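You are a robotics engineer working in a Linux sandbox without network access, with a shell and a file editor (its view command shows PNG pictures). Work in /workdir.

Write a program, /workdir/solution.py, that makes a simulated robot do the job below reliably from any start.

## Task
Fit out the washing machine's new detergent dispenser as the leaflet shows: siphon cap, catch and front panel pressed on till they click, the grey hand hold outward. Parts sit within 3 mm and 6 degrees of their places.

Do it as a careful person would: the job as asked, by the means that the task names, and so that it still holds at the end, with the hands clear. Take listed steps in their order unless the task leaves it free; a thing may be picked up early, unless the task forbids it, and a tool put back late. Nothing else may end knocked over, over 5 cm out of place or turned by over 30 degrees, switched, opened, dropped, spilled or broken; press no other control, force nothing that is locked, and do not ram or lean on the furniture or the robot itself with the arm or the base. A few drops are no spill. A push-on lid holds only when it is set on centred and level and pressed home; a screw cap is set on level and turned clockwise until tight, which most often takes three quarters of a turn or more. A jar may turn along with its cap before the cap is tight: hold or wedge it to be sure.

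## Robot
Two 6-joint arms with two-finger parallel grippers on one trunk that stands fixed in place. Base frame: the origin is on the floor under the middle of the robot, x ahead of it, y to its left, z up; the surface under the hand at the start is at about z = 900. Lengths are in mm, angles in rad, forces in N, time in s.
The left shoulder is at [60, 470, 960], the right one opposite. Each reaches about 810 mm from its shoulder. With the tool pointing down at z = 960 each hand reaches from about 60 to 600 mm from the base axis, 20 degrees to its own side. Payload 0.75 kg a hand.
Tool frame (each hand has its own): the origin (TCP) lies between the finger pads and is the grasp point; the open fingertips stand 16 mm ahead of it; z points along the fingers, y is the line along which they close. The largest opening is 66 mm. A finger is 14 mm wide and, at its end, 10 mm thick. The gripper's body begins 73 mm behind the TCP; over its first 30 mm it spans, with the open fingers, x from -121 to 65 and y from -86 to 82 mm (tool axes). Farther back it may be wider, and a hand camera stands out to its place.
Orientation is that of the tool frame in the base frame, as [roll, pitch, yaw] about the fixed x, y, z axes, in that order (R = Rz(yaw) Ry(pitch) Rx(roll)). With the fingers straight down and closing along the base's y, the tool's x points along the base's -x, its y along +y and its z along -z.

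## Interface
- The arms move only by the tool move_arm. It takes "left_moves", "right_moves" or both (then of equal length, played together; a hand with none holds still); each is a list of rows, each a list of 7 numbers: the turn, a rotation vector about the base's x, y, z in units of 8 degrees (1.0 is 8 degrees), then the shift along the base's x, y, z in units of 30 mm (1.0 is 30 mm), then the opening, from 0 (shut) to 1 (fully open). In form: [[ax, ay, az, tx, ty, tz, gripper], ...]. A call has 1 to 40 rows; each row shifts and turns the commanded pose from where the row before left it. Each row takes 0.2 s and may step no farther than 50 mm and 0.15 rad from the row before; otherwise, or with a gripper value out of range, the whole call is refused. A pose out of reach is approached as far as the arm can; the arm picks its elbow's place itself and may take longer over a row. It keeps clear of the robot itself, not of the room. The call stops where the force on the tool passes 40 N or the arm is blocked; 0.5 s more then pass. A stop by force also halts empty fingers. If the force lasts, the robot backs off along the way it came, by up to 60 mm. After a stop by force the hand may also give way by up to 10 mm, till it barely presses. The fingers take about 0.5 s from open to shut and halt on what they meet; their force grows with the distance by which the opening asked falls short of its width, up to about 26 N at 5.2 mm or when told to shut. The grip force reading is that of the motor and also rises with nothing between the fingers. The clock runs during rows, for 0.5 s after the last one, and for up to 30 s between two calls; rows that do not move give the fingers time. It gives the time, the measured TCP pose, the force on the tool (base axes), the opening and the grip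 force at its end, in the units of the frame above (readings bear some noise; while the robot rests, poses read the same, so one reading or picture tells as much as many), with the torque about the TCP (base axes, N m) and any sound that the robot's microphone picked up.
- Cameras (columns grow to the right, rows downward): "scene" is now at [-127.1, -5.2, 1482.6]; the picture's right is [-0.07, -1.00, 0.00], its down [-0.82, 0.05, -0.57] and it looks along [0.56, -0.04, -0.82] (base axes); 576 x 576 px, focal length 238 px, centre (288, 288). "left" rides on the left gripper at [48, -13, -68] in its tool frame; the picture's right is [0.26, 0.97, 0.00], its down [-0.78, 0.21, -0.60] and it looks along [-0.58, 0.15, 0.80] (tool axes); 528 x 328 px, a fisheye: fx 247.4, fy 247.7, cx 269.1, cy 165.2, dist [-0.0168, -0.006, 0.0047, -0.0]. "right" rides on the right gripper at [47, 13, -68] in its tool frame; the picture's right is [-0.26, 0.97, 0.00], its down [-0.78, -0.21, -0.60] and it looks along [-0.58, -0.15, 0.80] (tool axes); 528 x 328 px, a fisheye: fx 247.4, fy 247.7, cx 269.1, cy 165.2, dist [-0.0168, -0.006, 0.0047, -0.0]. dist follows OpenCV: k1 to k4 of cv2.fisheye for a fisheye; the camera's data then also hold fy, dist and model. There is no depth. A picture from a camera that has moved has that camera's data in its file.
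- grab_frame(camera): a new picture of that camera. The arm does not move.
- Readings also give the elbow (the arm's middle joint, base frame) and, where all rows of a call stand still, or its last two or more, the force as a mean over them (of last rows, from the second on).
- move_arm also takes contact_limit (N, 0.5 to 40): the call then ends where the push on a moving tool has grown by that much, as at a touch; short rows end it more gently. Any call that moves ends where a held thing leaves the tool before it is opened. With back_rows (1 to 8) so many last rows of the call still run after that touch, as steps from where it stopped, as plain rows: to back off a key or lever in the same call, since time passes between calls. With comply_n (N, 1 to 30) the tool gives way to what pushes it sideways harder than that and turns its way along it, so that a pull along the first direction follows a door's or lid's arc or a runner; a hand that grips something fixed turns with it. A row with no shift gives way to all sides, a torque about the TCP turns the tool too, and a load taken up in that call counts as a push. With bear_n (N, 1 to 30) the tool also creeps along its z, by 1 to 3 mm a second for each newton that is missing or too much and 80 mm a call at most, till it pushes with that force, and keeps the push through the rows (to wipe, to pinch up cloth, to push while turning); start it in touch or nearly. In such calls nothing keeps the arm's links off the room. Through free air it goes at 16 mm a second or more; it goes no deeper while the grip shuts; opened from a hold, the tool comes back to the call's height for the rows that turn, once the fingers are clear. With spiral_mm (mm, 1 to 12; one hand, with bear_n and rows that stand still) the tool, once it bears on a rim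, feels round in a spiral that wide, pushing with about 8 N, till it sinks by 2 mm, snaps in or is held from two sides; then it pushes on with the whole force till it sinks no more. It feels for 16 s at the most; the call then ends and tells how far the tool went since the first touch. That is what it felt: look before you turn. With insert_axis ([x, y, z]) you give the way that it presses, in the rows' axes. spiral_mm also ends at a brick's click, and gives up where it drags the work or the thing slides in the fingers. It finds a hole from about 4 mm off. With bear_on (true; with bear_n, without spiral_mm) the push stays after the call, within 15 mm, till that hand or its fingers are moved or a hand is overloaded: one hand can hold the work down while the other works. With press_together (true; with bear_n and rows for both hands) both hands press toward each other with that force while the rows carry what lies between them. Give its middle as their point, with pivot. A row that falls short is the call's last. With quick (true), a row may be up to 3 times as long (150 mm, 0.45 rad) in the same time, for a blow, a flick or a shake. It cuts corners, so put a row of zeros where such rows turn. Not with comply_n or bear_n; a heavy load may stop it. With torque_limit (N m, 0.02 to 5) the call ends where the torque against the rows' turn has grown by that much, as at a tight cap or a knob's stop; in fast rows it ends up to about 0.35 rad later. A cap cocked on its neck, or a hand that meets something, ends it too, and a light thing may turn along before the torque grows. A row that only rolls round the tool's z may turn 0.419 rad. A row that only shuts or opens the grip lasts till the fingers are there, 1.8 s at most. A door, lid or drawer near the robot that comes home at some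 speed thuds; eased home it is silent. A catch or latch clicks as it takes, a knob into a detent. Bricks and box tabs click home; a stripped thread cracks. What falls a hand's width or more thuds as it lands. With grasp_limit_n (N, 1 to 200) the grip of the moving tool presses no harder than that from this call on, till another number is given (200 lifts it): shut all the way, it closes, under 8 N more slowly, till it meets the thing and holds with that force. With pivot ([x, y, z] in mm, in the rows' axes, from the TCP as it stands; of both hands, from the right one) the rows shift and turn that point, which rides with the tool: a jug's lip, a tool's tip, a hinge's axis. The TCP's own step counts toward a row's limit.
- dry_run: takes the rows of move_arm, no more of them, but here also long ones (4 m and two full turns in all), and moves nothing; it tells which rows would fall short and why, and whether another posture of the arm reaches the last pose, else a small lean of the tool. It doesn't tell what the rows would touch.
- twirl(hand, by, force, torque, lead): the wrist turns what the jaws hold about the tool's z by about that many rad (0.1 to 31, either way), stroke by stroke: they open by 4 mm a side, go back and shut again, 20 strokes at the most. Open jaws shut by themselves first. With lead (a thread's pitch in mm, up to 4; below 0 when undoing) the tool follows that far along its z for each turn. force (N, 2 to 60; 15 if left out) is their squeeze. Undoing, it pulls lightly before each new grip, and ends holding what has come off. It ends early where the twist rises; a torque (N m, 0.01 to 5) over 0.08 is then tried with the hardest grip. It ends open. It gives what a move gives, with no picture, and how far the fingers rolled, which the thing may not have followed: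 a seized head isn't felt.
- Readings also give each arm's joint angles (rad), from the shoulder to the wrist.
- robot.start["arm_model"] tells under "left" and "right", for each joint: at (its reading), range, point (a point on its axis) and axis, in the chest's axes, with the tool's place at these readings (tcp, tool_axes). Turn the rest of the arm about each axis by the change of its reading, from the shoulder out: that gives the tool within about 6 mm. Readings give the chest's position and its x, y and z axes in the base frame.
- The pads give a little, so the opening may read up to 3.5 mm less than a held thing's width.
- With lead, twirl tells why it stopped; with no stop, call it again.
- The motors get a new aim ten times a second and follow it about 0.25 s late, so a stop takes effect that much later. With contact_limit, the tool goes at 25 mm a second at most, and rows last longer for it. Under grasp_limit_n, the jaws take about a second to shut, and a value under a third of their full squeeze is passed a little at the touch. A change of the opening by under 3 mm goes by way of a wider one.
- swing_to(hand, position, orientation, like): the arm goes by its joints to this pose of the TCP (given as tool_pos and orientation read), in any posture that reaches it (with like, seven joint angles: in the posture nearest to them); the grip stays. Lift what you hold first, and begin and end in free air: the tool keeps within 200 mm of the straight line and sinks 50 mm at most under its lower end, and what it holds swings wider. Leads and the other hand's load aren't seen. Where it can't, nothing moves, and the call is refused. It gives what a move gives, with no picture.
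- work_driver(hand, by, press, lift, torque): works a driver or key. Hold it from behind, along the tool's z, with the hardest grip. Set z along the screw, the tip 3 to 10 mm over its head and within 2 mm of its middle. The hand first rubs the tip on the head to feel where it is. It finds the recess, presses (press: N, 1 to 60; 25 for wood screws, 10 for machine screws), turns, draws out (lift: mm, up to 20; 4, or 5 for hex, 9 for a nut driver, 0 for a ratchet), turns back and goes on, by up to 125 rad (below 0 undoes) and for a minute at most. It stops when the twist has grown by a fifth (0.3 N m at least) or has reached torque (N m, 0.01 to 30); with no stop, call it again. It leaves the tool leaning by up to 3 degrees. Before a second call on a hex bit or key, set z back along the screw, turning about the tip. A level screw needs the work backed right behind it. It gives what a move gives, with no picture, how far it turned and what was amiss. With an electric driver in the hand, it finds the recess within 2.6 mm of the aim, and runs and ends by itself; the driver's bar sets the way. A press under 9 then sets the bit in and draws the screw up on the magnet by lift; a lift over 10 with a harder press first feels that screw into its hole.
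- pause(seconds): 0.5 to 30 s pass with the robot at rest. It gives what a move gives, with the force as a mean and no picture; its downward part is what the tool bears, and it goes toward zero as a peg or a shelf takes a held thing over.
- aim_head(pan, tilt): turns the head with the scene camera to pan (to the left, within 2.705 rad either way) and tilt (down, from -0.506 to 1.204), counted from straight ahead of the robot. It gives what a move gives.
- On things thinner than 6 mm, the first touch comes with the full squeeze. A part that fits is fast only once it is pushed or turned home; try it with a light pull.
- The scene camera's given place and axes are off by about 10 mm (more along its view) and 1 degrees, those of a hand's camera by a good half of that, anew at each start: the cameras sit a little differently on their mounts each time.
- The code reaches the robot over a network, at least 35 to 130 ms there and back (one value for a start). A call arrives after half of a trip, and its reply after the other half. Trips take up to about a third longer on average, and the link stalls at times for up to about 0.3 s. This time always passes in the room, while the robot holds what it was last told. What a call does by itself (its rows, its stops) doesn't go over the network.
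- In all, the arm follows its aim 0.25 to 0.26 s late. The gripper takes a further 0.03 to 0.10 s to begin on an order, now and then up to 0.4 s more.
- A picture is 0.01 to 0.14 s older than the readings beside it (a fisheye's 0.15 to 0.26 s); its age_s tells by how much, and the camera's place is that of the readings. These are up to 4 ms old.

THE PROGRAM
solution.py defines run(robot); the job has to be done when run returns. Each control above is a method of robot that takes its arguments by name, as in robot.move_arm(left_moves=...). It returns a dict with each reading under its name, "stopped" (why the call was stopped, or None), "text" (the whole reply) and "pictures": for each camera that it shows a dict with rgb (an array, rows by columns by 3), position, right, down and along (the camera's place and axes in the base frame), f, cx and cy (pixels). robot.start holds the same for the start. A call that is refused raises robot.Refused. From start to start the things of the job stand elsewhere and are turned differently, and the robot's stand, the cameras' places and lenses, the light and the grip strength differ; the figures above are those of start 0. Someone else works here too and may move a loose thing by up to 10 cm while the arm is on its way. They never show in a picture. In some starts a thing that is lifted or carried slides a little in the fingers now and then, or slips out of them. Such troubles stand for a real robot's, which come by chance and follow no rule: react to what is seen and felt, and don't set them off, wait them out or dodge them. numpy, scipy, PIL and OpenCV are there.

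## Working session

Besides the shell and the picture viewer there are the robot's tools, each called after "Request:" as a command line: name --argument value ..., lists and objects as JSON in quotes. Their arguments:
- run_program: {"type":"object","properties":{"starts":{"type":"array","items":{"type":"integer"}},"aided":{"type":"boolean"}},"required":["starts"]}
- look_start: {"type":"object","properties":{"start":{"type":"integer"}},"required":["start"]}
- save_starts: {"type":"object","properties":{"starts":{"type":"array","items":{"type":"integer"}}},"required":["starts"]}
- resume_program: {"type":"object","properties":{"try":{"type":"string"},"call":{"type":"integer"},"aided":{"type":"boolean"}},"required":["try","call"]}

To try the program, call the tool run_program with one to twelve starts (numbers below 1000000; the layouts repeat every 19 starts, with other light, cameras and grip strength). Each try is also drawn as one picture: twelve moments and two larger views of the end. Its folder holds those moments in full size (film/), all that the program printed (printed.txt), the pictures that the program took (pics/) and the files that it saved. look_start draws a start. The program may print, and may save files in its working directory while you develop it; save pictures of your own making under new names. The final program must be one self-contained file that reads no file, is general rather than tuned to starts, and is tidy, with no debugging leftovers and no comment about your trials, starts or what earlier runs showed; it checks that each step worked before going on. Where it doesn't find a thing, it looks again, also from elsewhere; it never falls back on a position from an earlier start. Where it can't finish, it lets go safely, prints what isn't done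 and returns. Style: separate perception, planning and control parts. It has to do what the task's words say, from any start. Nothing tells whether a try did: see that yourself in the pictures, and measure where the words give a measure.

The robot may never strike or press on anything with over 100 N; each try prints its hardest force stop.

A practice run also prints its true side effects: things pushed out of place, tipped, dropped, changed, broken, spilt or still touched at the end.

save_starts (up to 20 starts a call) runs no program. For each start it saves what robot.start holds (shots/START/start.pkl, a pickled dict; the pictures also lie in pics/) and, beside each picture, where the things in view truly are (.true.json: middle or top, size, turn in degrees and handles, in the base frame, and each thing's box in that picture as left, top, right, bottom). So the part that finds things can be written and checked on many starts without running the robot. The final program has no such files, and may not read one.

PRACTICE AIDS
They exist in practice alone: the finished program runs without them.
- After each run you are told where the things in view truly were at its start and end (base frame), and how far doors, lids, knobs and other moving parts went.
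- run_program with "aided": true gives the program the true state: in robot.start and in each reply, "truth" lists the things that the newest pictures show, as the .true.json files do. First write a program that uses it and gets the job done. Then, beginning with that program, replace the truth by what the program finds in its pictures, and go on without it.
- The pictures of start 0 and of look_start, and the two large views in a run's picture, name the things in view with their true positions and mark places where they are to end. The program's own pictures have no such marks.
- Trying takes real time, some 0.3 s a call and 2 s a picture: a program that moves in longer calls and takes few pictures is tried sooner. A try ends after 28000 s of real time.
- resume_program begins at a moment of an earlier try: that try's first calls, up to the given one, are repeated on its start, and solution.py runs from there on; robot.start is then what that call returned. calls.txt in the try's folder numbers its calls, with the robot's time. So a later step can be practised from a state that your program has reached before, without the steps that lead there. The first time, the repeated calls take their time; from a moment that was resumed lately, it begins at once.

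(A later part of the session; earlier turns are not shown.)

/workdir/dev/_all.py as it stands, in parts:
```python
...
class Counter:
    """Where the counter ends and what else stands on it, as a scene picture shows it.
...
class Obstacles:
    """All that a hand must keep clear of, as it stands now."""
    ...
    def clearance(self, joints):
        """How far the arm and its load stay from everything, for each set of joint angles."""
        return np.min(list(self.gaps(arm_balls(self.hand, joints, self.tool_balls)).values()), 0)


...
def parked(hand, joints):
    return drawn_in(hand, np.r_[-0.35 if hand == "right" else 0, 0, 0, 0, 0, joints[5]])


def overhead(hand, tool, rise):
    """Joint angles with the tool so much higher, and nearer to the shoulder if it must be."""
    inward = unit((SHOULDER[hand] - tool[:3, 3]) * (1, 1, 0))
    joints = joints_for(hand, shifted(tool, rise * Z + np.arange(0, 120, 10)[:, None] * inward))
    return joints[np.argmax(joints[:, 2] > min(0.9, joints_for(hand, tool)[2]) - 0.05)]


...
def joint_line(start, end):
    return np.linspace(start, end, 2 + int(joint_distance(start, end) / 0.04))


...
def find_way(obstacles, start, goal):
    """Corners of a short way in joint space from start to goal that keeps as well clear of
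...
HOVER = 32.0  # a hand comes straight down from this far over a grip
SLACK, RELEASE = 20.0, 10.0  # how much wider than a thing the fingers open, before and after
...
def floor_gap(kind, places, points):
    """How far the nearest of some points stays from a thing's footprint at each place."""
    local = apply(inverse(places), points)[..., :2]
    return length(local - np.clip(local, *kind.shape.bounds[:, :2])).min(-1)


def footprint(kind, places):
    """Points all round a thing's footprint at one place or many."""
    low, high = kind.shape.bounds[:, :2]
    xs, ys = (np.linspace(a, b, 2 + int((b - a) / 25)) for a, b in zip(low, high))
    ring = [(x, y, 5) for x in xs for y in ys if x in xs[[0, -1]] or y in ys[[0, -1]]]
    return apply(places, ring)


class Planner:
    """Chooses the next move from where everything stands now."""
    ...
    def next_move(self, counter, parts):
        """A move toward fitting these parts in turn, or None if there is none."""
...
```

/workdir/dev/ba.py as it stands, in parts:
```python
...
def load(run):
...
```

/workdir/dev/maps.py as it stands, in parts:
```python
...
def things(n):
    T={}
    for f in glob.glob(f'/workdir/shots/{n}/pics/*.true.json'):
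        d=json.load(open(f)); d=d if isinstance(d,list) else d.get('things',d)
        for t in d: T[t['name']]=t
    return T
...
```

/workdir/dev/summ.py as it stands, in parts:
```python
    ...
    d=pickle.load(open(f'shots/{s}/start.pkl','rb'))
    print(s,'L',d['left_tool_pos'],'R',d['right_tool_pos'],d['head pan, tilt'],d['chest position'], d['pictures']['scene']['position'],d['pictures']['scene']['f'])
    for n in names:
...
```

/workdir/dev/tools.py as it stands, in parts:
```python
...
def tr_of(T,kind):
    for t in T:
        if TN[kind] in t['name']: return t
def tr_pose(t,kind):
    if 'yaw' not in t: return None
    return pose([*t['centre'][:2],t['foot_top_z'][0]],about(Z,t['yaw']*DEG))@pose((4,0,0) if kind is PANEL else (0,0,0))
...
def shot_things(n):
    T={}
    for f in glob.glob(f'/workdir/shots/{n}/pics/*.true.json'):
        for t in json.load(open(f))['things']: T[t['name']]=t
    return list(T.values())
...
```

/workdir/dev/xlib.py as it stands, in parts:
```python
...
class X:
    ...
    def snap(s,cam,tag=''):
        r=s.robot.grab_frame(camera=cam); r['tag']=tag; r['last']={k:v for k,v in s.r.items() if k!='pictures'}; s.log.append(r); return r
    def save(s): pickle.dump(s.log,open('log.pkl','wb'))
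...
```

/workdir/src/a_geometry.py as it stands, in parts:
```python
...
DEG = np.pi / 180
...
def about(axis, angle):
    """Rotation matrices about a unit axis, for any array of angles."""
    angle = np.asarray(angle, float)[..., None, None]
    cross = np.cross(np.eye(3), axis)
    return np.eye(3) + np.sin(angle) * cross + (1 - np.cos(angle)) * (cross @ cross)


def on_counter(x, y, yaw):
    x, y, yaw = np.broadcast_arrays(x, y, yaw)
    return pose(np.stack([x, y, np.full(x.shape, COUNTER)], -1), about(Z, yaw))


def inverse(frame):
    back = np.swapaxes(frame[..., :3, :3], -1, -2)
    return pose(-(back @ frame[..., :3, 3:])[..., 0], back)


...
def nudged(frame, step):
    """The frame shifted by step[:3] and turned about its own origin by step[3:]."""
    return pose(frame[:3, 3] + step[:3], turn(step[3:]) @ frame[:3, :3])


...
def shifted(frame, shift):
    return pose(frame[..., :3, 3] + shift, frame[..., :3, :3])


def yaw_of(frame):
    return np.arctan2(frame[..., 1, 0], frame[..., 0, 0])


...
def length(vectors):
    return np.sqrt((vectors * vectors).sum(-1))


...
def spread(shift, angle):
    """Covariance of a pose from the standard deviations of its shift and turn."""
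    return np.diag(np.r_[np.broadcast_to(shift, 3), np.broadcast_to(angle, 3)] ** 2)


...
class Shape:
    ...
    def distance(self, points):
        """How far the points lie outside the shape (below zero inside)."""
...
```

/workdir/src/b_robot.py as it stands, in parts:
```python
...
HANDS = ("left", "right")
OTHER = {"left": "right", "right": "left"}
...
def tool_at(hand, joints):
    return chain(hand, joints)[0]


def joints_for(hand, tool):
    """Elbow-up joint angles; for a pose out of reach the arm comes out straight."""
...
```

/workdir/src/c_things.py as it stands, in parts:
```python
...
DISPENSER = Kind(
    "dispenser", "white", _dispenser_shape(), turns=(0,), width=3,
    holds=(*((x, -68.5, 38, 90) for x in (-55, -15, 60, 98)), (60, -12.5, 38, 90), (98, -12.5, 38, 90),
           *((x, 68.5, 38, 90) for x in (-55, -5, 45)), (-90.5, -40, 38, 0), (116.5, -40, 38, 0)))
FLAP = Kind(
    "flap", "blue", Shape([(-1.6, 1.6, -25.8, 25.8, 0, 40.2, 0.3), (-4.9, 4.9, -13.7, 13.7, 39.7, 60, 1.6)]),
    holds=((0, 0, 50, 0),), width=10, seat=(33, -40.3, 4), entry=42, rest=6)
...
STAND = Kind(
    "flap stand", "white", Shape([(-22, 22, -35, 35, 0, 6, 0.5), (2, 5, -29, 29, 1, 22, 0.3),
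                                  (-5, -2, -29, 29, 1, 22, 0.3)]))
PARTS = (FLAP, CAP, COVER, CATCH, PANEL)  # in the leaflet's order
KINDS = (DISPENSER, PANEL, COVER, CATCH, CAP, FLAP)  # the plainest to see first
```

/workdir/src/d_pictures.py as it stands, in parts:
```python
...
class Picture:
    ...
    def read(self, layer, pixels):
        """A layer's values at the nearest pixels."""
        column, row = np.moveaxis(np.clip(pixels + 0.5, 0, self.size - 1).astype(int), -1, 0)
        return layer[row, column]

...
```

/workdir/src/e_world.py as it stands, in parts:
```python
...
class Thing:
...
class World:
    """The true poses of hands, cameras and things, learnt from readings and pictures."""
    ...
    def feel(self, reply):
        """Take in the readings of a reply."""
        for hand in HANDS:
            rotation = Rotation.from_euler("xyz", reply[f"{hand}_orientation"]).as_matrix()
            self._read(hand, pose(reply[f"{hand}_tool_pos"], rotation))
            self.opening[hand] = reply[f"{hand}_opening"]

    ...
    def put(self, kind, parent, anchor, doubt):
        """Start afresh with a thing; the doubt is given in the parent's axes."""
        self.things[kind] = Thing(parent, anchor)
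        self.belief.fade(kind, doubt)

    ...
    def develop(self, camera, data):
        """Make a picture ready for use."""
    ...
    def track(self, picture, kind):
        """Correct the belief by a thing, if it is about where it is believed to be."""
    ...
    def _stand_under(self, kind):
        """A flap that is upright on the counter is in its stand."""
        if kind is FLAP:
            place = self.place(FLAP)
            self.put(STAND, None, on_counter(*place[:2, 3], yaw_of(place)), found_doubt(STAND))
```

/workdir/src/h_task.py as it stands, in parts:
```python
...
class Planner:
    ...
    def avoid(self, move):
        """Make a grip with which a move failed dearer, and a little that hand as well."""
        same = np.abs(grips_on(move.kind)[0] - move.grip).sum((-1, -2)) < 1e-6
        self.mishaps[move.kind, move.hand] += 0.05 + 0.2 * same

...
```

```bash
cd /workdir; ls -la runs/019*/log.pkl; for r in 38 39 41 42 43; do echo "== $r"; grep -E "MOVE|JAM|SETBACK|TRUTH| NO |step|!! [^N]" runs/019_start$r/log.txt | grep -v "see s " | cut -c1-140 | head -40; done
```

```text
-rw-r--r-- 1 agent agent 17780494 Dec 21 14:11 runs/019_start38/log.pkl
-rw-r--r-- 1 agent agent 25332686 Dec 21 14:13 runs/019_start39/log.pkl
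-rw-r--r-- 1 agent agent 37232876 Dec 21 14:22 runs/019_start41/log.pkl
-rw-r--r-- 1 agent agent 22165746 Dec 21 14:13 runs/019_start42/log.pkl
-rw-r--r-- 1 agent agent 25228390 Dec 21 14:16 runs/019_start43/log.pkl
== 38
[10 t=53] MOVE front panel right  [357.7 -240. ] 120 lean 0
[31 t=91] MOVE dispenser left  [357.7 -30. ] -90 lean 12
[35 t=105] !! TRUTH white detergent dispenser moved [-60. 17. 0.] -7 to [406. 151. 925.]
[35 t=105] see l dispe NO q=0.26 s=17 n=679 d=232 err [53.1 -12.9 -0. 6.5] step [6.5 -2.4 3.8 -0.3 1.1 -0.9]
[37 t=109] SETBACK the dispenser is not where it was
[39 t=111] !! TRUTH white detergent dispenser moved [-32. 10. 0.] 0 to [374. 161. 925.]
[39 t=111] MOVE front panel right  [482.7 -450. ] -30 lean 0
[60 t=153] MOVE dispenser right  [357.7 -120. ] -90 lean 36
[81 t=189] MOVE flap right fits [33. -40.3] 180 lean 0
[99 t=214] JAM flap [0.2 -0.7 38.4 -0. -0.3 0. ] F [-6.4 -7.8 3.6] 9.1
[107 t=226] MOVE siphon cap right fits [81. 13.5] -150 lean 12
[130 t=256] MOVE cover right fits [-32. 13.4] 180 lean 12
[142 t=271] see r cover ok q=0.92 s=1 n=133 d=114 err [-5.1 1. 0.5 -0. ] step [-0.4 -3.6 2.8 -1.7 0.4 0.4]
[155 t=289] MOVE catch right fits [88. 53.5] 180 lean 0
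[181 t=317] see r catch ok q=0.84 s=0 n=76 d=110 err [-5.3 2.6 -1.1 0.3] rel [-0.2 1. -1.2 0.1] step [-0. -0.4 -0.2 0.7 -0.4 0.3]
[187 t=327] MOVE front panel right fits [-108. 0.] 0 lean 24
[204 t=361] see r front ok q=0.82 s=1 n=142 d=152 err [-6.2 2.4 -1. 0.8] rel [-1.5 1. -1.1 0.9] step [0.2 -3.2 2.5 -0.3 0.4 0.3]
[220 t=377] JAM front panel [1.6 -0.7 24.4 -0.3 -0.3 -0.2] F [-5.1 -10.3 -2.4] 24.9
== 39
[12 t=53] MOVE cover right  [483. -390.] 60 lean 12
[32 t=93] MOVE front panel right  [333. -450.] -30 lean 0
[51 t=123] MOVE dispenser left  [358. -120.] -90 lean 24
[66 t=151] MOVE flap right fits [33. -40.3] 180 lean 0
[80 t=174] see r flap ok q=0.86 s=1 n=101 d=141 err [-6.5 1.7 0.4 1. ] rel [-0.4 1.1 0.3 0.8] step [0.3 -1.9 4.7 -1.7 0.4 0.2]
[90 t=188] MOVE siphon cap right fits [81. 13.5] 150 lean 0
[106 t=211] see r sipho ok q=0.72 s=2 n=73 d=131 err [-6.7 1. -0.9 0. ] rel [0.1 0.2 -1. -0.7] step [0.6 -0.9 3.6 0.8 0.5 0.4]
[120 t=226] JAM siphon cap [-0.7 -1. 26.1 -0.5 -0.1 0.1] F [-10.2 -7. -1.5] 17.4
[133 t=240] JAM siphon cap [-0.5 -1.3 26.1 -0.6 0.1 -0.1] F [-7.8 -4.9 1.3] 17.4
[136 t=244] JAM siphon cap [-0.2 -0.7 26.4 -1.1 0.3 0.1] F [-1.4 -0.5 6.2] 17.4
[161 t=273] MOVE cover right fits [-32. 13.4] -180 lean 12
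[173 t=294] see r cover ok q=0.90 s=11 n=131 d=111 err [-2.7 3.8 0.9 0.5] step [0.2 -1.2 2.9 -1. 0. 0.1]
[175 t=300] see r cover ok q=0.92 s=9 n=124 d=121 err [-6.7 1.4 0.5 0.8] rel [0.1 -0.2 0.3 0.2] step [0.6 -5.9 12.9 -3.2 0.6 0.5]
[182 t=308] JAM cover [-1.1 0.6 9.8 0.3 0.2 0.3] F [-9.5 -9.4 7.9] 8.9
[195 t=324] MOVE catch right fits [88. 53.5] 0 lean 0
[220 t=366] MOVE front panel right fits [-108. 0.] 0 lean 24
[247 t=404] JAM front panel [0.6 -0.1 28.1 0.2 0.1 0.4] F [2.7 6.2 6.8] 25.1
[265 t=421] JAM front panel [-0.4 -0.5 26.9 -0.1 0.1 0.1] F [-3.9 -7.6 3.5] 25.1
[268 t=426] JAM front panel [0.7 -1.4 28.1 -0.1 0.3 0.1] F [-2.1 -1.8 5.9] 25.1
[285 t=444] !! TRUTH white detergent dispenser moved [1. -7. 0.] 0 to [369. -128. 925.]
== 41
[12 t=55] MOVE siphon cap right  [314.3 -210. ] 120 lean 0
[33 t=92] MOVE front panel left  [314.3 270. ] 0 lean 24
[56 t=138] MOVE dispenser left  [389.3 -30. ] -105 lean 12
[70 t=162] MOVE flap right fits [33. -40.3] -180 lean 12
[108 t=218] JAM flap [1. 0.4 40.4 0.1 -0.1 -0. ] F [0.5 2.6 10.6] 8.7
[121 t=232] JAM flap [0.1 -0.1 39.9 0. -0.1 -0.2] F [-3. -0.5 6.8] 8.7
[139 t=252] JAM flap [1.3 1. 40.3 0.1 -0.2 -0.1] F [-3.5 -3.6 6.1] 8.7
[153 t=269] JAM flap [-1. 0.4 40. 0.2 -0.1 0.1] F [-9.8 -16.4 -1.3] 8.7
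[166 t=283] JAM flap [0.1 -0.9 37.7 0.1 -0.4 -0.3] F [-5.7 -10.4 0.1] 8.7
[169 t=288] JAM flap [0.6 1.6 40.2 0.2 -0.1 -0.4] F [0.3 3.7 10.6] 8.7
[192 t=316] MOVE siphon cap right fits [81. 13.5] 150 lean 12
[203 t=332] see r sipho ok q=0.77 s=3 n=71 d=128 err [2.1 4.6 -1.7 0. ] step [0.4 -0.2 2.7 3.4 -0.3 0. ]
[211 t=344] JAM siphon cap [0. -0.5 25.1 0.1 -0.4 0.4] F [-6.5 -9.6 2.1] 17.9
[220 t=358] MOVE cover right fits [-32. 13.4] 180 lean 24
[245 t=392] JAM cover [-1.3 0.3 10.5 0.1 0.1 -0.3] F [1.2 1.9 6. ] 9.0
[252 t=400] JAM cover [0.1 -0.2 9.7 0.1 -0.1 -0. ] F [-1.4 -1.6 4.9] 9.0
[255 t=404] JAM cover [1. -0.4 10.3 0.2 -0.3 0.1] F [-9. -11.1 0.3] 9.0
[267 t=416] JAM cover [-0.4 -0. 7.4 -0. -0.4 -0.2] F [0.7 1.2 6.6] 9.0
[277 t=427] JAM cover [0.3 -0.6 10.9 0.3 0.5 -0.1] F [-6. -7.1 1.4] 9.0
[294 t=446] MOVE catch right fits [88. 53.5] 180 lean 12
[299 t=453] !! TRUTH green release catch moved [-61. -28. 0.] 3 to [319. -230. 911.]
[299 t=453] see r catch NO q=0.03 s=1 n=90 d=138 err [63. 30.7 0.1 -3.1]
[301 t=456] SETBACK the catch is not where it was
[303 t=459] MOVE catch right fits [88. 53.5] 180 lean 0
[329 t=490] JAM catch [-0.8 -0.4 7.6 0.1 -0.1 0.1] F [-0.7 1. 5.5] 16.0
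[332 t=494] JAM catch [-0.3 -0.4 7.7 0. -0.1 0.2] F [-11.6 -10.6 1.4] 16.0
[335 t=499] JAM catch [-0.8 -0.2 7.8 0.2 -0.1 0.4] F [0.2 2.4 7.3] 16.0
[348 t=512] JAM catch [-0.3 -0.2 8. -0.1 -0.4 -0.2] F [-5.2 -4.4 4.4] 16.0
[351 t=516] JAM catch [-0.6 -0.6 7.8 -0.5 -0.4 0.1] F [-5.9 -5.4 2.5] 16.0
[358 t=524] JAM catch [-0.1 0.9 8.3 0.1 0.2 -0.2] F [-5. -3.9 5.1] 16.0
[370 t=538] JAM catch [-1.3 -0.8 8.2 -0.3 0.2 -0.2] F [-0.2 0. 6.3] 16.0
[373 t=543] JAM catch [-0.4 -0.3 8.1 -0.3 -0.3 -0. ] F [-6.9 -6.1 1.6] 16.0
[381 t=552] JAM catch [-1.4 1.3 8.2 0.3 -0.1 0.2] F [-9.4 -8.1 2.6] 16.0
[389 t=561] JAM catch [-0.1 -1.4 8.7 -0.1 -0.1 0.1] F [-5.1 -4.1 5.2] 16.0
[395 t=568] JAM catch [1.3 1.7 9.5 0.6 0.1 -0.4] F [-9.5 -7.7 4.1] 16.0
[406 t=582] MOVE front panel left fits [-108. -0.] 0 lean 24
[420 t=611] see l front ok q=0.85 s=6 n=146 d=123 err [-3.9 2.3 2.8 0.4] rel [-4. -0.1 2.5 -0.4] step [1. -1. -8.3 0.4 0.2 0.3]
[427 t=620] JAM front panel [0.1 1.6 32.2 0.7 -0.1 -0.2] F [-8.3 12. 5.6] 25.2
[432 t=628] JAM front panel [-0.3 1. 31.5 0.6 -0.3 -0.2] F [-10.6 15.4 1.8] 25.2
[435 t=633] JAM front panel [0.1 1.7 31.7 0.6 -0.1 -0.2] F [-0.7 -0.7 11.2] 25.2
== 42
[12 t=52] MOVE cover right  [468. -390.] -90 lean 12
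[28 t=87] see r cover ok q=0.90 s=4 n=144 d=106 err [7.2 1.4 0.5 -1.1] step [-0.6 -6.2 5.5 -3.1 0.6 0.7]
[34 t=97] MOVE front panel right  [468. -510.] -60 lean 12
[55 t=130] MOVE dispenser right  [368. -150.] -90 lean 36
[70 t=157] MOVE flap right fits [33. -40.3] 180 lean 0
[97 t=194] MOVE siphon cap right fits [81. 13.5] -150 lean 0
[109 t=213] see r sipho ok q=0.73 s=1 n=65 d=125 err [5. 1.1 -0.2 0. ] step [0.4 1.1 0.7 0.6 0.2 0.2]
[132 t=240] JAM siphon cap [-0.3 0.3 27.3 -0.2 -0.4 0.1] F [-14.1 -8.7 5.8] 17.5
[140 t=248] see r sipho ok q=0.62 s=0 n=64 d=126 err [3.8 -0.1 -2.5 0. ] rel [-0.7 1.5 -2.5 0.3] step [0.3 -0.8 1.5 1.3 -0. -0. ]
[158 t=269] MOVE cover right fits [-32. 13.4] 0 lean 12
[195 t=314] MOVE catch right fits [88. 53.5] 0 lean 0
[231 t=361] JAM catch [0.3 0.1 8.8 -0.1 -0.2 -0.2] F [-9.5 -6.8 6.5] 16.0
[248 t=381] MOVE front panel right fits [-108. 0.] 0 lean 24
[276 t=424] JAM front panel [1. -0.6 26.8 -0.2 -0.1 -0.1] F [-2.2 -0.9 5. ] 25.3
== 43
[6 t=24] !! TRUTH white detergent dispenser moved [6. 63. 0.] 2 to [530. 244. 925.]
[6 t=24] see l dispe ok q=0.91 s=21 n=722 d=220 err [-10.3 -23.6 -0. -2.7] step [4.5 -22.7 -24.4 -5.4 1.7 -2.3]
[8 t=36] !! TRUTH white detergent dispenser moved [1. 12. 0.] 0 to [531. 256. 925.]
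[8 t=36] MOVE siphon cap right  [386.6 -300. ] 120 lean 0
[21 t=69] see r sipho ok q=0.72 s=1 n=75 d=129 err [-3.8 -2.2 -0.7 0. ] step [-0.1 -1. 0.7 2.1 0.3 0.2]
[29 t=86] MOVE catch right  [536.6 -300. ] 30 lean 12
[48 t=116] MOVE front panel right  [561.6 -420. ] -30 lean 48
[70 t=159] MOVE dispenser left  [436.6 -120. ] -90 lean 36
[74 t=170] see l dispe NO q=0.89 s=92 n=720 d=237 err [-11.3 -35.6 -0. -2.7] step [23.2 16.3 14.4 -0.8 1.1 1.1]
[76 t=174] SETBACK the dispenser is not where it was
[78 t=177] MOVE dispenser left  [436.6 -120. ] -90 lean 36
[93 t=206] MOVE flap right fits [33. -40.3] -180 lean 24
[107 t=236] see r dispe ok q=0.84 s=9 n=477 d=237 err [-6.1 -0.1 -0. 1. ] step [-3.1 -12.7 -2.5 -0.6 -0.1 0.8]
[112 t=243] JAM flap [-0.3 -0.3 38.9 -0. 0.2 -0. ] F [-3.2 -2.6 4.9] 8.9
[119 t=251] JAM flap [-0.8 -0.4 36.5 -0.3 -0.4 0.1] F [1. 3.1 6.1] 8.9
[127 t=263] MOVE siphon cap right fits [81. 13.5] 150 lean 12
[140 t=283] see r sipho ok q=0.77 s=1 n=73 d=126 err [0.3 3.8 -0.8 0. ] rel [4.4 2.8 -0.8 -0.9] step [-0.2 -1.4 1.4 2.8 -0.2 0.1]
[155 t=302] MOVE cover right fits [-32. 13.4] 0 lean 24
[177 t=332] JAM cover [-0.5 0. 7. -0.1 0.2 -0.1] F [1.9 1.5 5.1] 9.0
[180 t=336] JAM cover [-1.1 -0.2 7.6 -0.2 0.6 0.2] F [1.3 3. 5. ] 9.0
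[186 t=342] JAM cover [0.9 1. 9.6 0.3 0.2 0.1] F [3.6 2.9 7.4] 9.0
[203 t=362] MOVE catch right fits [88. 53.5] 180 lean 12
[233 t=398] MOVE front panel right fits [-108. 0.] 0 lean 48
[270 t=455] JAM front panel [-0. 0.4 28. 0.1 0.1 -0. ] F [-3.9 -7.7 2.8] 25.3
[279 t=465] JAM front panel [-0. 0.1 26.5 0.2 0.4 -0.1] F [1.5 5.3 5.8] 25.3
[282 t=470] JAM front panel [-0.4 0.3 27.1 0.6 0.6 -0.2] F [-0.5 1.8 5.1] 25.3
[301 t=491] JAM front panel [-1.1 0.4 23.8 -0.2 0.2 -0.1] F [1.3 4.3 5.5] 25.3
[311 t=503] JAM front panel [0.2 -0.8 27.6 0.6 0. -0.1] F [0.4 1.6 6.8] 25.3
[319 t=513] JAM front panel [1. 0.9 27.7 0.3 -0.1 -0.2] F [-2.3 -1.4 6.4] 25.3
```

View /workdir/runs/019_start40/film.png

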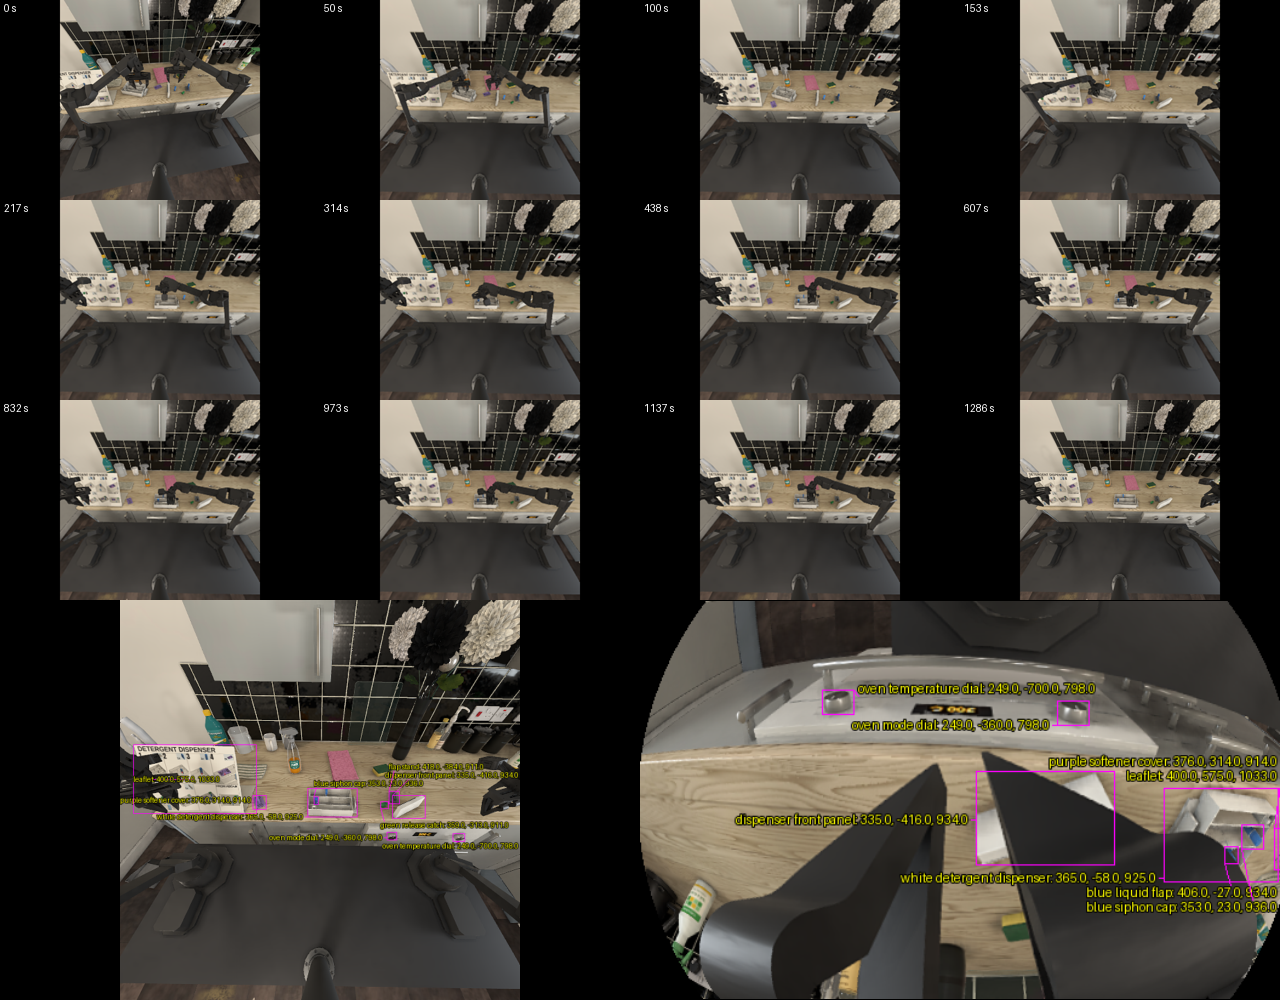

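```bash
cd /workdir; awk -F'[][ ]' '$2>=318 && $2<=404' runs/019_start41/log.txt | grep -E "catch|aligned|dispe" | grep -vE "aligned" | awk 'NR%1==0' | cut -c1-135 | grep -B2 -E "JAM|IN " | grep -v "^--" | head -40; echo;  awk -F'[][ ]' '$2>=90 && $2<=190' runs/019_start41/log.txt | grep -vE "aligned" | cut -c1-135 | grep -B2 -E "JAM|IN " | grep -v "^--" | head -24
```

```text
[328 t=487] see r catch ok q=0.83 s=2 n=70 d=108 err [1. 2.3 -0.6 -0.1] rel [1. 0.6 -0.9 -0.8]
[328 t=487] see r dispe ok q=0.95 s=0 n=406 d=208 err [-0.1 1.7 0.3 0.7]
[329 t=490] JAM catch [-0.8 -0.4 7.6 0.1 -0.1 0.1] F [-0.7 1. 5.5] 16.0
[331 t=492] see r catch ok q=0.82 s=2 n=70 d=108 err [0.8 3. -0.6 -0.1] rel [-0.1 0.3 -0.9 -0.8]
[331 t=492] see r dispe ok q=0.95 s=0 n=389 d=205 err [0.8 2.4 0.3 0.6]
[332 t=494] JAM catch [-0.3 -0.4 7.7 0. -0.1 0.2] F [-11.6 -10.6 1.4] 16.0
[334 t=496] see r catch ok q=0.82 s=2 n=70 d=108 err [1.6 2.1 -0.4 -0.1] rel [0.8 -1.3 -0.7 -0.7]
[334 t=496] see r dispe ok q=0.95 s=1 n=388 d=206 err [0.7 2.8 0.3 0.4]
[335 t=499] JAM catch [-0.8 -0.2 7.8 0.2 -0.1 0.4] F [0.2 2.4 7.3] 16.0
[347 t=510] see r catch ok q=0.82 s=2 n=70 d=108 err [1.6 2.7 -0.3 0.1] rel [1. 0.5 -0.6 -0.2]
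[347 t=510] see r dispe ok q=0.96 s=0 n=386 d=208 err [0.6 2.3 0.3 0.3]
[348 t=512] JAM catch [-0.3 -0.2 8. -0.1 -0.4 -0.2] F [-5.2 -4.4 4.4] 16.0
[350 t=514] see r catch ok q=0.79 s=1 n=60 d=108 err [1.6 2.9 -0.5 0.2] rel [1. -0.4 -0.8 -0.1]
[350 t=514] see r dispe ok q=0.96 s=1 n=389 d=205 err [0.5 2.8 0.3 0.1]
[351 t=516] JAM catch [-0.6 -0.6 7.8 -0.5 -0.4 0.1] F [-5.9 -5.4 2.5] 16.0
[357 t=522] see r catch ok q=0.80 s=2 n=60 d=108 err [1.8 3.3 -0.4 -0.2] rel [1.4 1. -0.7 -0.1]
[357 t=522] see r dispe ok q=0.96 s=0 n=383 d=208 err [0.5 2.3 0.3 -0. ]
[358 t=524] JAM catch [-0.1 0.9 8.3 0.1 0.2 -0.2] F [-5. -3.9 5.1] 16.0
[369 t=536] see r catch ok q=0.83 s=2 n=70 d=108 err [2.1 3. -0.4 -0.3] rel [1.9 -0. -0.7 -1.2]
[369 t=536] see r dispe ok q=0.95 s=2 n=416 d=208 err [0.3 2.8 0.3 0.9]
[370 t=538] JAM catch [-1.3 -0.8 8.2 -0.3 0.2 -0.2] F [-0.2 0. 6.3] 16.0
[372 t=540] see r catch ok q=0.80 s=2 n=60 d=108 err [1.6 4.1 -0.8 -0.2] rel [1.4 1.4 -1.1 -1.1]
[372 t=540] see r dispe ok q=0.95 s=1 n=383 d=207 err [0.3 3.1 0.3 0.9]
[373 t=543] JAM catch [-0.4 -0.3 8.1 -0.3 -0.3 -0. ] F [-6.9 -6.1 1.6] 16.0
[380 t=550] see r catch ok q=0.82 s=2 n=71 d=108 err [1.5 3.6 -0.5 -0.3] rel [1.3 1. -0.8 -1. ]
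[380 t=550] see r dispe ok q=0.96 s=0 n=388 d=207 err [0.2 2.5 0.3 0.8]
[381 t=552] JAM catch [-1.4 1.3 8.2 0.3 -0.1 0.2] F [-9.4 -8.1 2.6] 16.0
[388 t=558] see r catch ok q=0.80 s=2 n=59 d=108 err [1. 4.1 -0.8 0.2] rel [0.8 1.7 -1.1 -0.7]
[388 t=558] see r dispe ok q=0.95 s=1 n=438 d=207 err [0.2 2.5 0.3 0.8]
[389 t=561] JAM catch [-0.1 -1.4 8.7 -0.1 -0.1 0.1] F [-5.1 -4.1 5.2] 16.0
[394 t=566] see r catch ok q=0.80 s=2 n=60 d=108 err [1.5 2.6 -0.8 0.5] rel [1.3 0.4 -1.1 -0.2]
[394 t=566] see r dispe ok q=0.95 s=0 n=387 d=208 err [0.2 2.2 0.3 0.7]
[395 t=568] JAM catch [1.3 1.7 9.5 0.6 0.1 -0.4] F [-9.5 -7.7 4.1] 16.0
[400 t=573] see r catch ok q=0.82 s=2 n=71 d=108 err [1.1 3.5 -0.8 0.6] rel [0.8 1.5 -1.1 -0.2]
[400 t=573] see r dispe ok q=0.95 s=0 n=386 d=208 err [0.3 2.1 0.3 0.7]
[401 t=575] IN catch [-1.3 -0. 3.2 -0.6 -0.8 -0.1] F [-4.5 -4.6 0.9] 16.0

[102 t=210] see r flap ok q=0.73 s=5 n=89 d=141 err [-0.4 1. -0.5 0.3] rel [-0.7 -0.7 -0.6 -0.1]
[102 t=210] see r dispe ok q=0.86 s=0 n=488 d=196 err [0.2 1.7 0.1 0.4]
[108 t=218] JAM flap [1. 0.4 40.4 0.1 -0.1 -0. ] F [0.5 2.6 10.6] 8.7
[120 t=230] see r flap ok q=0.73 s=4 n=89 d=141 err [0.1 1. -0.9 0.3] rel [-0.1 -0.7 -1. -0.2]
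[120 t=230] see r dispe ok q=0.84 s=0 n=406 d=196 err [0.3 1.7 0.1 0.4]
[121 t=232] JAM flap [0.1 -0.1 39.9 0. -0.1 -0.2] F [-3. -0.5 6.8] 8.7
[131 t=242] see r flap ok q=0.73 s=5 n=89 d=141 err [-0.1 0.9 -1. 0.4] rel [0.5 -0.7 -1.1 -0.1]
[131 t=242] see r dispe ok q=0.85 s=0 n=487 d=195 err [-0.7 1.6 0.1 0.4]
[139 t=252] JAM flap [1.3 1. 40.3 0.1 -0.2 -0.1] F [-3.5 -3.6 6.1] 8.7
[151 t=265] see r flap ok q=0.73 s=5 n=88 d=141 err [0.4 1.2 -1.2 0.5] rel [1.1 -0.5 -1.3 0. ]
[151 t=265] see r dispe ok q=0.85 s=0 n=493 d=197 err [-0.7 1.7 0.1 0.4]
[153 t=269] JAM flap [-1. 0.4 40. 0.2 -0.1 0.1] F [-9.8 -16.4 -1.3] 8.7
[164 t=280] see r flap ok q=0.74 s=4 n=88 d=141 err [-0.2 1.4 -0.6 0.2] rel [0.4 -0.4 -0.7 -0.3]
[164 t=280] see r dispe ok q=0.83 s=1 n=407 d=197 err [-0.6 1.7 0.1 0.4]
[166 t=283] JAM flap [0.1 -0.9 37.7 0.1 -0.4 -0.3] F [-5.7 -10.4 0.1] 8.7
[168 t=285] see r flap ok q=0.74 s=4 n=89 d=141 err [-0.1 1.1 -0.9 0.1] rel [-0.5 -1.6 -1. -0.3]
[168 t=285] see r dispe ok q=0.85 s=1 n=486 d=196 err [0.2 2.1 0.1 0.5]
[169 t=288] JAM flap [0.6 1.6 40.2 0.2 -0.1 -0.4] F [0.3 3.7 10.6] 8.7
[184 t=303] see r flap ok q=0.70 s=4 n=89 d=141 err [-0.2 1. -0.9 0.4] rel [-0.4 -1. -1.1 -0.2]
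[184 t=303] see r dispe ok q=0.85 s=0 n=484 d=195 err [0.2 1.9 0.1 0.6]
[187 t=308] IN flap [-0.9 -1. 35.1 -0.3 -0.5 -0.2] F [0.6 2. 7.2] 8.7
```

```bash
cd /workdir; python3 - <<'E'
import re,glob,numpy as np
np.set_printoptions(suppress=True,precision=1,linewidth=150)
for f in sorted(glob.glob('runs/01[89]*/log.txt')):
    L=open(f).read().split('\n'); out=[]
    for i,l in enumerate(L):
        m=re.search(r'\] IN (\w+).*?\[(.*?)\]',l)
        if m:
            al=re.search(r'\[(.*?)\]',L[i-1].split('aligned')[1]).group(1)
            out.append(f"{m.group(1)[:4]} {' '.join(m.group(2).split()[:2])}")
    print(f[5:17],' | '.join(out))
E
```

```text
018_start0/l 
018_start22/ flap 2.4 -0. | siph -0.3 0.1 | cove -0.5 -0.1 | catc 0.3 0.1 | fron -1.1 0.3
019_start38/ flap 1.1 -1. | siph 0.6 -0.4 | cove -0. -0.9 | catc -0.2 -1.4 | fron 1.6 -0.6
019_start39/ flap -1.1 0.6 | siph -0.6 -0.4 | cove -0.3 -0.5 | catc -0. -0.7 | fron -0.3 -0.2
019_start40/ flap -0.4 1.1 | siph -1.2 1.4
019_start41/ flap -0.9 -1. | siph -0.4 -0.5 | cove -0.1 0.3 | catc -1.3 -0. | fron -0.5 -2.5
019_start42/ flap -0.1 0.6 | siph -0.3 -1.8 | cove -0. 0.4 | catc 0.6 -1. | fron -0.1 -0.8
019_start43/ flap -1. -0.4 | siph -0.5 0. | cove -0.9 0.5 | catc -0.7 0.9 | fron 0.1 0.
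```

```bash
cd /workdir; cat dev/p1.py dev/core.py dev/par.sh; ls shots shots/0 shots/0/pics; nproc; free -g | head -2; df -h /workdir | tail -1
```

```text
"""offline planner test on true layouts (+ clutter of the surveys where there is one)"""
exec(open('/workdir/dev/core.py').read())
EDGE={5:360,13:360,9:310,11:310,18:310,16:310}
class FW:
    def __init__(s,n):
        T=shot_things(n); s.places={k:tr_pose(tr_of(T,k),k) for k in (*KINDS,STAND) if tr_of(T,k)}
        if STAND not in s.places: p=s.places[FLAP]; s.places[STAND]=on_counter(*p[:2,3],yaw_of(p))
        s.things={k:Thing(None,p) for k,p in s.places.items()}; s.opening=dict.fromkeys(HANDS,66); s.T=T
    def place(s,k): t=s.things[k]; return t.anchor if t.parent is None else s.place(t.parent)@t.anchor
def counter_for(n,T):
    C=Counter.__new__(Counter); f=f'/workdir/runs/007_start{n}/survey.pkl'
    if os.path.exists(f): C.__dict__.update(pickle.load(open(f,'rb'))[2]); return C
    C.edge=EDGE.get(n,260)+5; axes=[np.arange(l,h,C.PACE) for l,h in zip(C.LOW,C.HIGH)]; cells=np.stack(np.meshgrid(*axes,indexing='ij'),-1); free=np.ones(cells.shape[:3],bool)
    for t in T:
        if 'size' in t and ('leaflet' in t['name'] or 'bottle' in t['name']):
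            l=apply(inverse(pose(t['centre'],about(Z,t['yaw']*DEG))),cells); free&=~(np.abs(l)<np.array(t['size'])/2+5).all(-1)
    C.room=distance_transform_edt(free,C.PACE)-5; return C
def lean(m): return round(np.degrees(np.arccos(-m.grip[2,2])))
def draw(W,C,moves):
    sc=0.42; im=np.full((int(520*sc),int(1400*sc),3),255,np.uint8); px=lambda p:(int((600-p[1])*sc),int((760-p[0])*sc))
    for i,j in np.argwhere(C.room[:,:,0]<0): cv2.circle(im,px(C.LOW[:2]+10*np.array([i,j])),2,(200,200,200),-1)
    cv2.line(im,px((C.edge,700)),px((C.edge,-900)),(0,0,0))
    col={DISPENSER:(0,0,0),PANEL:(0,0,255),COVER:(200,0,200),CATCH:(0,160,0),CAP:(255,0,0),FLAP:(255,100,0),STAND:(0,0,0)}
    def box(k,p,w): cv2.polylines(im,[np.array([px(q) for q in apply(p,k.shape.corners[[0,2,6,4]])])],True,col[k],w,cv2.LINE_AA); k is DISPENSER and cv2.circle(im,px(apply(p,(-107,0,0))),3,(0,0,255),-1)
    for k,p in W.places.items(): box(k,p,1)
    for m in moves:
        if m and not m.fits: box(m.kind,m.goal,2)
    return im
ims=[]
for n in map(int,sys.argv[1:]):
    W=FW(n); C=counter_for(n,W.T); t=time.time(); P=Planner(W,C.edge); parts=list(PARTS); out=[f'{time.time()-t:.0f}s']; moves=[]
    for step in range(14):
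        if not parts: break
        t=time.time(); m=P.next_move(C,parts); t=time.time()-t; moves.append(m)
        if m is None: out.append('NONE'); break
        q0=joints_for(m.hand,W.place(m.kind)@m.grip)[2]
        W.things[m.kind]=Thing(DISPENSER if m.fits else None,m.goal); q1=joints_for(m.hand,W.place(m.kind)@m.grip)[2]
        out.append(f"{m.hand[0].upper()}{'' if m.fits else '>'}{m.kind.name[:3]} {lean(m)}° {q0:.1f}/{q1:.1f}"+(f' {t:.0f}s' if t>3 else ''))
        if m.fits: parts.remove(m.kind)
    print(n,' | '.join(out),flush=True); im=draw(W,C,moves); cv2.putText(im,str(n),(5,20),0,0.6,(0,0,255),2); cv2.imwrite(f'/workdir/view/plan{n}.png',im)
import glob,pickle,json,time,sys,os
exec(compile(''.join(open(f).read() for f in sorted(glob.glob('/workdir/src/*.py'))),'/workdir/dev/_all.py','exec'))
open('/workdir/dev/_all.py','w').write(''.join(open(f).read() for f in sorted(glob.glob('/workdir/src/*.py'))))
exec(open('/workdir/dev/tools.py').read())
#!/bin/bash
# par.sh "command with {}" items...
export OMP_NUM_THREADS=1 OPENBLAS_NUM_THREADS=1
c="$1"; shift; printf '%s\n' "$@" | xargs -P2 -I{} bash -c "$c"
shots:
0
1
10
11
12
13
14
15
16
17
18
2
3
4
5
6
7
8
9

shots/0:
pics
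start.pkl

shots/0/pics:
000_left.json
000_left.png
000_left.true.json
000_right.json
000_right.png
000_right.true.json
000_scene.json
000_scene.png
000_scene.true.json
2
               total        used        free      shared  buff/cache   available
Mem:               3           0           3           0           0           3
/dev/vda        252G  2.1G   80G   3% /
```

```bash
cd /workdir; mkdir -p dev/counters; cat > dev/mkc.py <<'E'
"""cache a Counter for each layout from recorded runs"""
exec(open('/workdir/dev/core.py').read())
def fat(r):
    r=dict(r)
    if 'pictures' in r: r['pictures']={c:{**p,'rgb':cv2.imdecode(p['rgb'],1) if p['rgb'].ndim<3 else p['rgb']} for c,p in r['pictures'].items()}
    return r
for f in sorted(glob.glob('/workdir/runs/*/log.pkl'))[::-1]:
    n=int(f.split('start')[1].split('/')[0])%19; out=f'/workdir/dev/counters/{n}.pkl'
    if os.path.exists(out): continue
    try:
        L=pickle.load(open(f,'rb')); W=World(fat(L[0][2])); T=shot_things(n)
        for name,k,r in L[1:]:
            if name=='grab_frame' and k['camera']=='scene': break
            if name!='grab_frame': W.feel(r)
        else: continue
        pic=W.develop('scene',fat(r)['pictures']['scene']); T=r.get('truth',[])+T
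        for kind in KINDS:
            W.put(kind,None,tr_pose(tr_of(T,kind),kind),spread(1,0.02))
        W._stand_under(FLAP); ok=[W.track(pic,k) for k in KINDS]
        C=Counter(W,pic); C.room=C.room.astype(np.float32)
        pickle.dump((vars(C),{k.name:tr_pose(tr_of(T,k),k) for k in KINDS}),open(out,'wb')); print(n,f,C.edge,ok)
    except Exception as e: print(f,repr(e))
E
python3 dev/mkc.py 2>&1 | cut -c1-150; ls dev/counters
```

```text
5 /workdir/runs/019_start43/log.pkl 363.0 [np.True_, np.True_, np.True_, np.True_, np.True_, np.True_]
4 /workdir/runs/019_start42/log.pkl 266.5593220338983 [np.True_, np.True_, np.True_, np.True_, np.True_, np.True_]
3 /workdir/runs/019_start41/log.pkl 264.1864406779661 [np.True_, np.True_, np.True_, np.True_, np.True_, np.True_]
1 /workdir/runs/019_start39/log.pkl 263.0 [np.True_, np.True_, np.True_, False, np.True_, np.True_]
0 /workdir/runs/019_start38/log.pkl 264.1864406779661 [np.True_, np.True_, np.True_, np.True_, np.True_, np.True_]
8 /workdir/runs/011_start8/log.pkl 269.6101694915254 [np.True_, np.True_, np.True_, np.True_, np.True_, np.True_]
10 /workdir/runs/011_start29/log.pkl 265.54237288135596 [np.True_, np.True_, np.True_, np.True_, np.True_, np.True_]
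17 /workdir/runs/009_start36/log.pkl 267.2372881355932 [np.True_, np.True_, np.True_, np.True_, np.True_, np.True_]
9 /workdir/runs/007_start9/log.pkl 313.0 [np.True_, np.True_, np.True_, np.True_, np.True_, np.True_]
7 /workdir/runs/007_start7/log.pkl 264.864406779661 [np.True_, np.True_, np.True_, np.True_, np.True_, np.True_]
2 /workdir/runs/007_start2/log.pkl 263.1694915254237 [np.True_, np.True_, np.True_, np.True_, np.True_, np.True_]
18 /workdir/runs/007_start18/log.pkl 315.7118644067797 [np.True_, np.True_, np.True_, np.True_, np.True_, np.True_]
14 /workdir/runs/007_start14/log.pkl 290.96610169491527 [np.True_, np.True_, np.True_, np.True_, np.True_, np.True_]
13 /workdir/runs/007_start13/log.pkl 361.3050847457627 [np.True_, np.True_, np.True_, np.True_, np.True_, np.True_]
11 /workdir/runs/007_start11/log.pkl 313.0 [np.True_, np.True_, np.True_, np.True_, np.True_, np.True_]
/workdir/runs/004_start6/log.pkl KeyError(2)
0.pkl
1.pkl
10.pkl
11.pkl
13.pkl
14.pkl
17.pkl
18.pkl
2.pkl
3.pkl
4.pkl
5.pkl
7.pkl
8.pkl
9.pkl
```

```bash
cd /workdir; cat > dev/p3.py <<'E'
"""planner fuzz: p3.py layout:seed ... (seed 0 = nobody moves anything)"""
exec(open('/workdir/dev/core.py').read())
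class FW:
    def __init__(s,places):
        s.things={k:Thing(None,places[k.name]) for k in KINDS}; p=places['flap']; s.things[STAND]=Thing(None,on_counter(*p[:2,3],yaw_of(p))); s.opening=dict.fromkeys(HANDS,40)
        s.q={h:parked(h,np.zeros(6)) for h in HANDS}
    def tool(s,h): return tool_at(h,s.q[h])
    def local(s,k): return s.things[k].anchor
    def place(s,k): t=s.things[k]; return t.anchor if t.parent is None else (s.tool(t.parent) if t.parent in HANDS else s.place(t.parent))@t.anchor
    held_by=World.held_by
def lean(m): return round(np.degrees(np.arccos(-m.grip[2,2])))
def jit(p,rng,a,b): return nudged(p,np.r_[rng.normal(0,a,2),0,0,0,rng.normal(0,b*DEG)])
def shove(W,C,k,rng):
    for _ in range(100):
        p=nudged(W.place(k),np.r_[about(Z,rng.uniform(0,7))[:,0]*rng.uniform(50,100),0,0,rng.normal(0,4*DEG)]); ring=footprint(k,p)
        if ring[:,0].min()<C.edge+5 or C.distance(ring).min()<-4: continue
        if any(floor_gap(k,p,footprint(o,W.place(o)))<8 or floor_gap(o,W.place(o),ring)<8 for o,t in W.things.items() if o is not k and t.parent is None): continue
        W.things[k]=Thing(None,p); return f'*{k.name[:3]} to {p[0,3]:.0f},{p[1,3]:.0f}'
def way_to(W,C,hand,tool,rise):
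    goal=overhead(hand,tool,rise); ob=Obstacles(W,C,hand); w=find_way(ob,W.q[hand],goal); W.q[hand]=goal
    if w is None: return 'NOWAY'
    c=min(ob.clearance(joint_line(a,b)).min() for a,b in zip(w,w[1:])); return f'tight{c:.0f}' if c<5 else ''
PL={}
def play(n,seed,force=None):
    rng=np.random.default_rng([n,seed]); cv,places=pickle.load(open(f'/workdir/dev/counters/{n}.pkl','rb')); C=Counter.__new__(Counter); vars(C).update(cv)
    W=FW({k:jit(p,rng,2,1) for k,p in places.items()}); P=Planner(W,C.edge); parts=list(PARTS); out=[]; when=rng.integers(0,7) if seed else -1
    for step in range(22):
        if not parts: break
        t=time.time(); m=P.next_move(C,parts); t=time.time()-t
        if m is None: out.append('NONE'); break
        if force and force(W,step,m): continue
        if step==when:
            loose=[k for k in KINDS if W.things[k].parent is None and k is not FLAP]; k=m.kind if m.kind in loose and rng.random()<.7 else loose[rng.integers(len(loose))]
            out.append(str(shove(W,C,k,rng))); continue
        h=m.hand; o=OTHER[h]; notes=''
        if length(W.q[o]-parked(o,W.q[o]))>.15: notes+=way_to(W,C,o,tool_at(o,parked(o,W.q[o])),0)
        W.opening[h]=m.kind.width+SLACK; tool=W.place(m.kind)@m.grip; q0=joints_for(h,tool)[2]
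        notes+=way_to(W,C,h,tool,75)+way_to(W,C,h,tool,HOVER)
        goal=W.place(DISPENSER)@m.goal if m.fits else m.goal
        if m.kind is not DISPENSER and 'NOWAY' not in notes:
            keep=W.things[m.kind]; W.things[m.kind]=Thing(h,inverse(m.grip)); W.opening[h]=m.kind.width
            notes+=way_to(W,C,h,shifted(goal,m.fits*m.kind.entry*Z)@m.grip,35); W.things[m.kind]=keep
        if 'NOWAY' in notes: P.avoid(m); out.append(f'{m.kind.name[:3]} NOWAY'); W.q[h]=parked(h,W.q[h]); continue
        W.things[m.kind]=Thing(DISPENSER,m.goal) if m.fits else Thing(None,jit(m.goal,rng,4,1.5)); tool=W.place(m.kind)@m.grip; q1=joints_for(h,tool)[2]
        W.q[h]=overhead(h,tool,HOVER); W.opening[h]=m.kind.width+RELEASE
        if m.fits: parts.remove(m.kind); W.things[DISPENSER]=Thing(None,jit(W.place(DISPENSER),rng,2,.7))
        out.append(f"{h[0].upper()}{'' if m.fits else '>'}{m.kind.name[:3]}{lean(m)}"+(f' q{min(q0,q1):.2f}' if min(q0,q1)<.66 else '')+(f' {t:.0f}s' if t>8 else '')+(' '+notes if notes else ''))
    print(f'{n}:{seed}','FAIL' if parts else 'ok',len(out),' '.join(out),flush=True); return W,C,P,parts
if __name__=='__main__' and sys.argv[1:]:
    for a in sys.argv[1:]: play(*map(int,a.split(':')))
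E
time dev/par.sh "python3 dev/p3.py {}:0 {}:1 {}:2 {}:3" 0 1 2 3 4 5 7 8 9 10 11 13 14 17 18 > /tmp/p3.txt 2>&1; cut -c1-220 /tmp/p3.txt | grep -E "FAIL|NOWAY|Error|tight| ok 1[2-9]" | head -40; wc -l /tmp/p3.txt
```

```text
2:0 ok 8 R>cov24 R>fro0 L>dis12 tight-2tight-18 Rfla24 Rsip12 Rcov12 Rcat12 Rfro0
3:0 ok 7 L>fro24 L>dis36 tight-5tight-18 Rfla24 Rsip12 Rcov36 Rcat24 Lfro24
2:1 ok 9 *cov to 415,-73 R>cov12 R>fro0 L>dis12 tight3tight-13 Rfla24 Rsip24 Rcov12 Rcat24 Rfro0
3:1 ok 8 L>fro24 L>dis12 tight3tight-5 Rfla24 Rsip12 Rcov36 *cat to 334,-226 Rcat24 Lfro24
2:2 ok 9 R>cov24 R>fro0 L>dis12 tight-2tight-22 *cov to 461,-326 Rfla24 Rsip24 Rcov24 Rcat24 Rfro0
3:2 ok 8 *fro to 379,75 L>fro12 L>dis36 tight-12tight-14 Rfla24 Rsip12 Rcov36 Rcat24 Lfro24
3:3 ok 8 L>fro24 L>dis12 tight-12 *cat to 311,-270 Rfla12 Rsip12 Rcov36 Rcat24 Lfro24
2:3 ok 9 R>cov24 R>fro0 L>dis12 tight-2tight-22 *sip to 401,-317 Rfla24 Rsip24 Rcov12 Rcat24 Rfro0
7:0 ok 7 R>cov12 L>dis12 tight-5 Rfla36 Rsip36 Rcov12 Rcat24 Rfro0
7:1 ok 8 R>cov12 L>dis12 tight-5 Rfla36 Rsip36 Rcov12 *dis to 391,33 Rcat36 Rfro12
7:2 ok 8 R>cov12 L>dis12 tight-12 Rfla36 Rsip24 Rcov12 *cat to 407,-316 Rcat24 Rfro0
7:3 ok 8 R>cov12 L>dis12 tight1 Rfla36 Rsip36 Rcov12 *cat to 354,-444 Rcat24 Rfro0
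8:2 ok 13 R>cat0 R>sip12 R>cat0 L>fro24 R>fro24 L>dis12 *dis to 382,21 R>dis12 Rfla12 Rsip12 Rcov24 Rcat24 Rfro48
8:3 ok 13 *cat to 343,-30 R>cat12 R>sip12 R>cat0 R>cat0 L>fro24 R>fro24 L>dis12 Rfla12 Rsip12 Rcov24 Rcat24 Rfro48
13:1 ok 10 *cov to 479,-132 R>cov12 L>fro36 L>dis36 Rfla36 Rsip36 Rcov12 Rcat24 L>dis24 Lfro12 tight4
13:2 ok 10 R>cov24 L>fro36 *dis to 612,329 L>dis12 tight-8 Rfla36 Rsip36 Rcov24 Rcat24 R>dis48 Lfro12
14:0 ok 7 R>cov12 L>dis24 Rfla48 tight-49 Rsip36 Rcov24 Rcat36 Rfro12
13:3 ok 10 R>cov24 L>fro36 *dis to 619,297 L>dis36 tight2tight1 Rfla36 Rsip36 Rcov24 Rcat36 R>dis48 Lfro12
14:2 FAIL 22 R>cov12 L>dis24 Rfla48 tight-45 Rsip36 Rcov12 *cat to 543,-386 R>dis24 R>dis12 R>dis12 R>dis12 R>dis12 R>dis12 R>dis12 R>dis12 R>dis12 R>dis12 R>dis12 R>dis12 R>dis12 R>dis12 R>dis12 R>dis12
18:1 ok 8 *fro to 472,22 L>fro36 tight-8 L>dis12 tight-8 Rfla24 Rsip24 Rcov36 Rcat24 Lfro0 tight-29tight-35tight-35
60 /tmp/p3.txt
real	4m23.239s
user	7m4.080s
sys	1m12.009s
```

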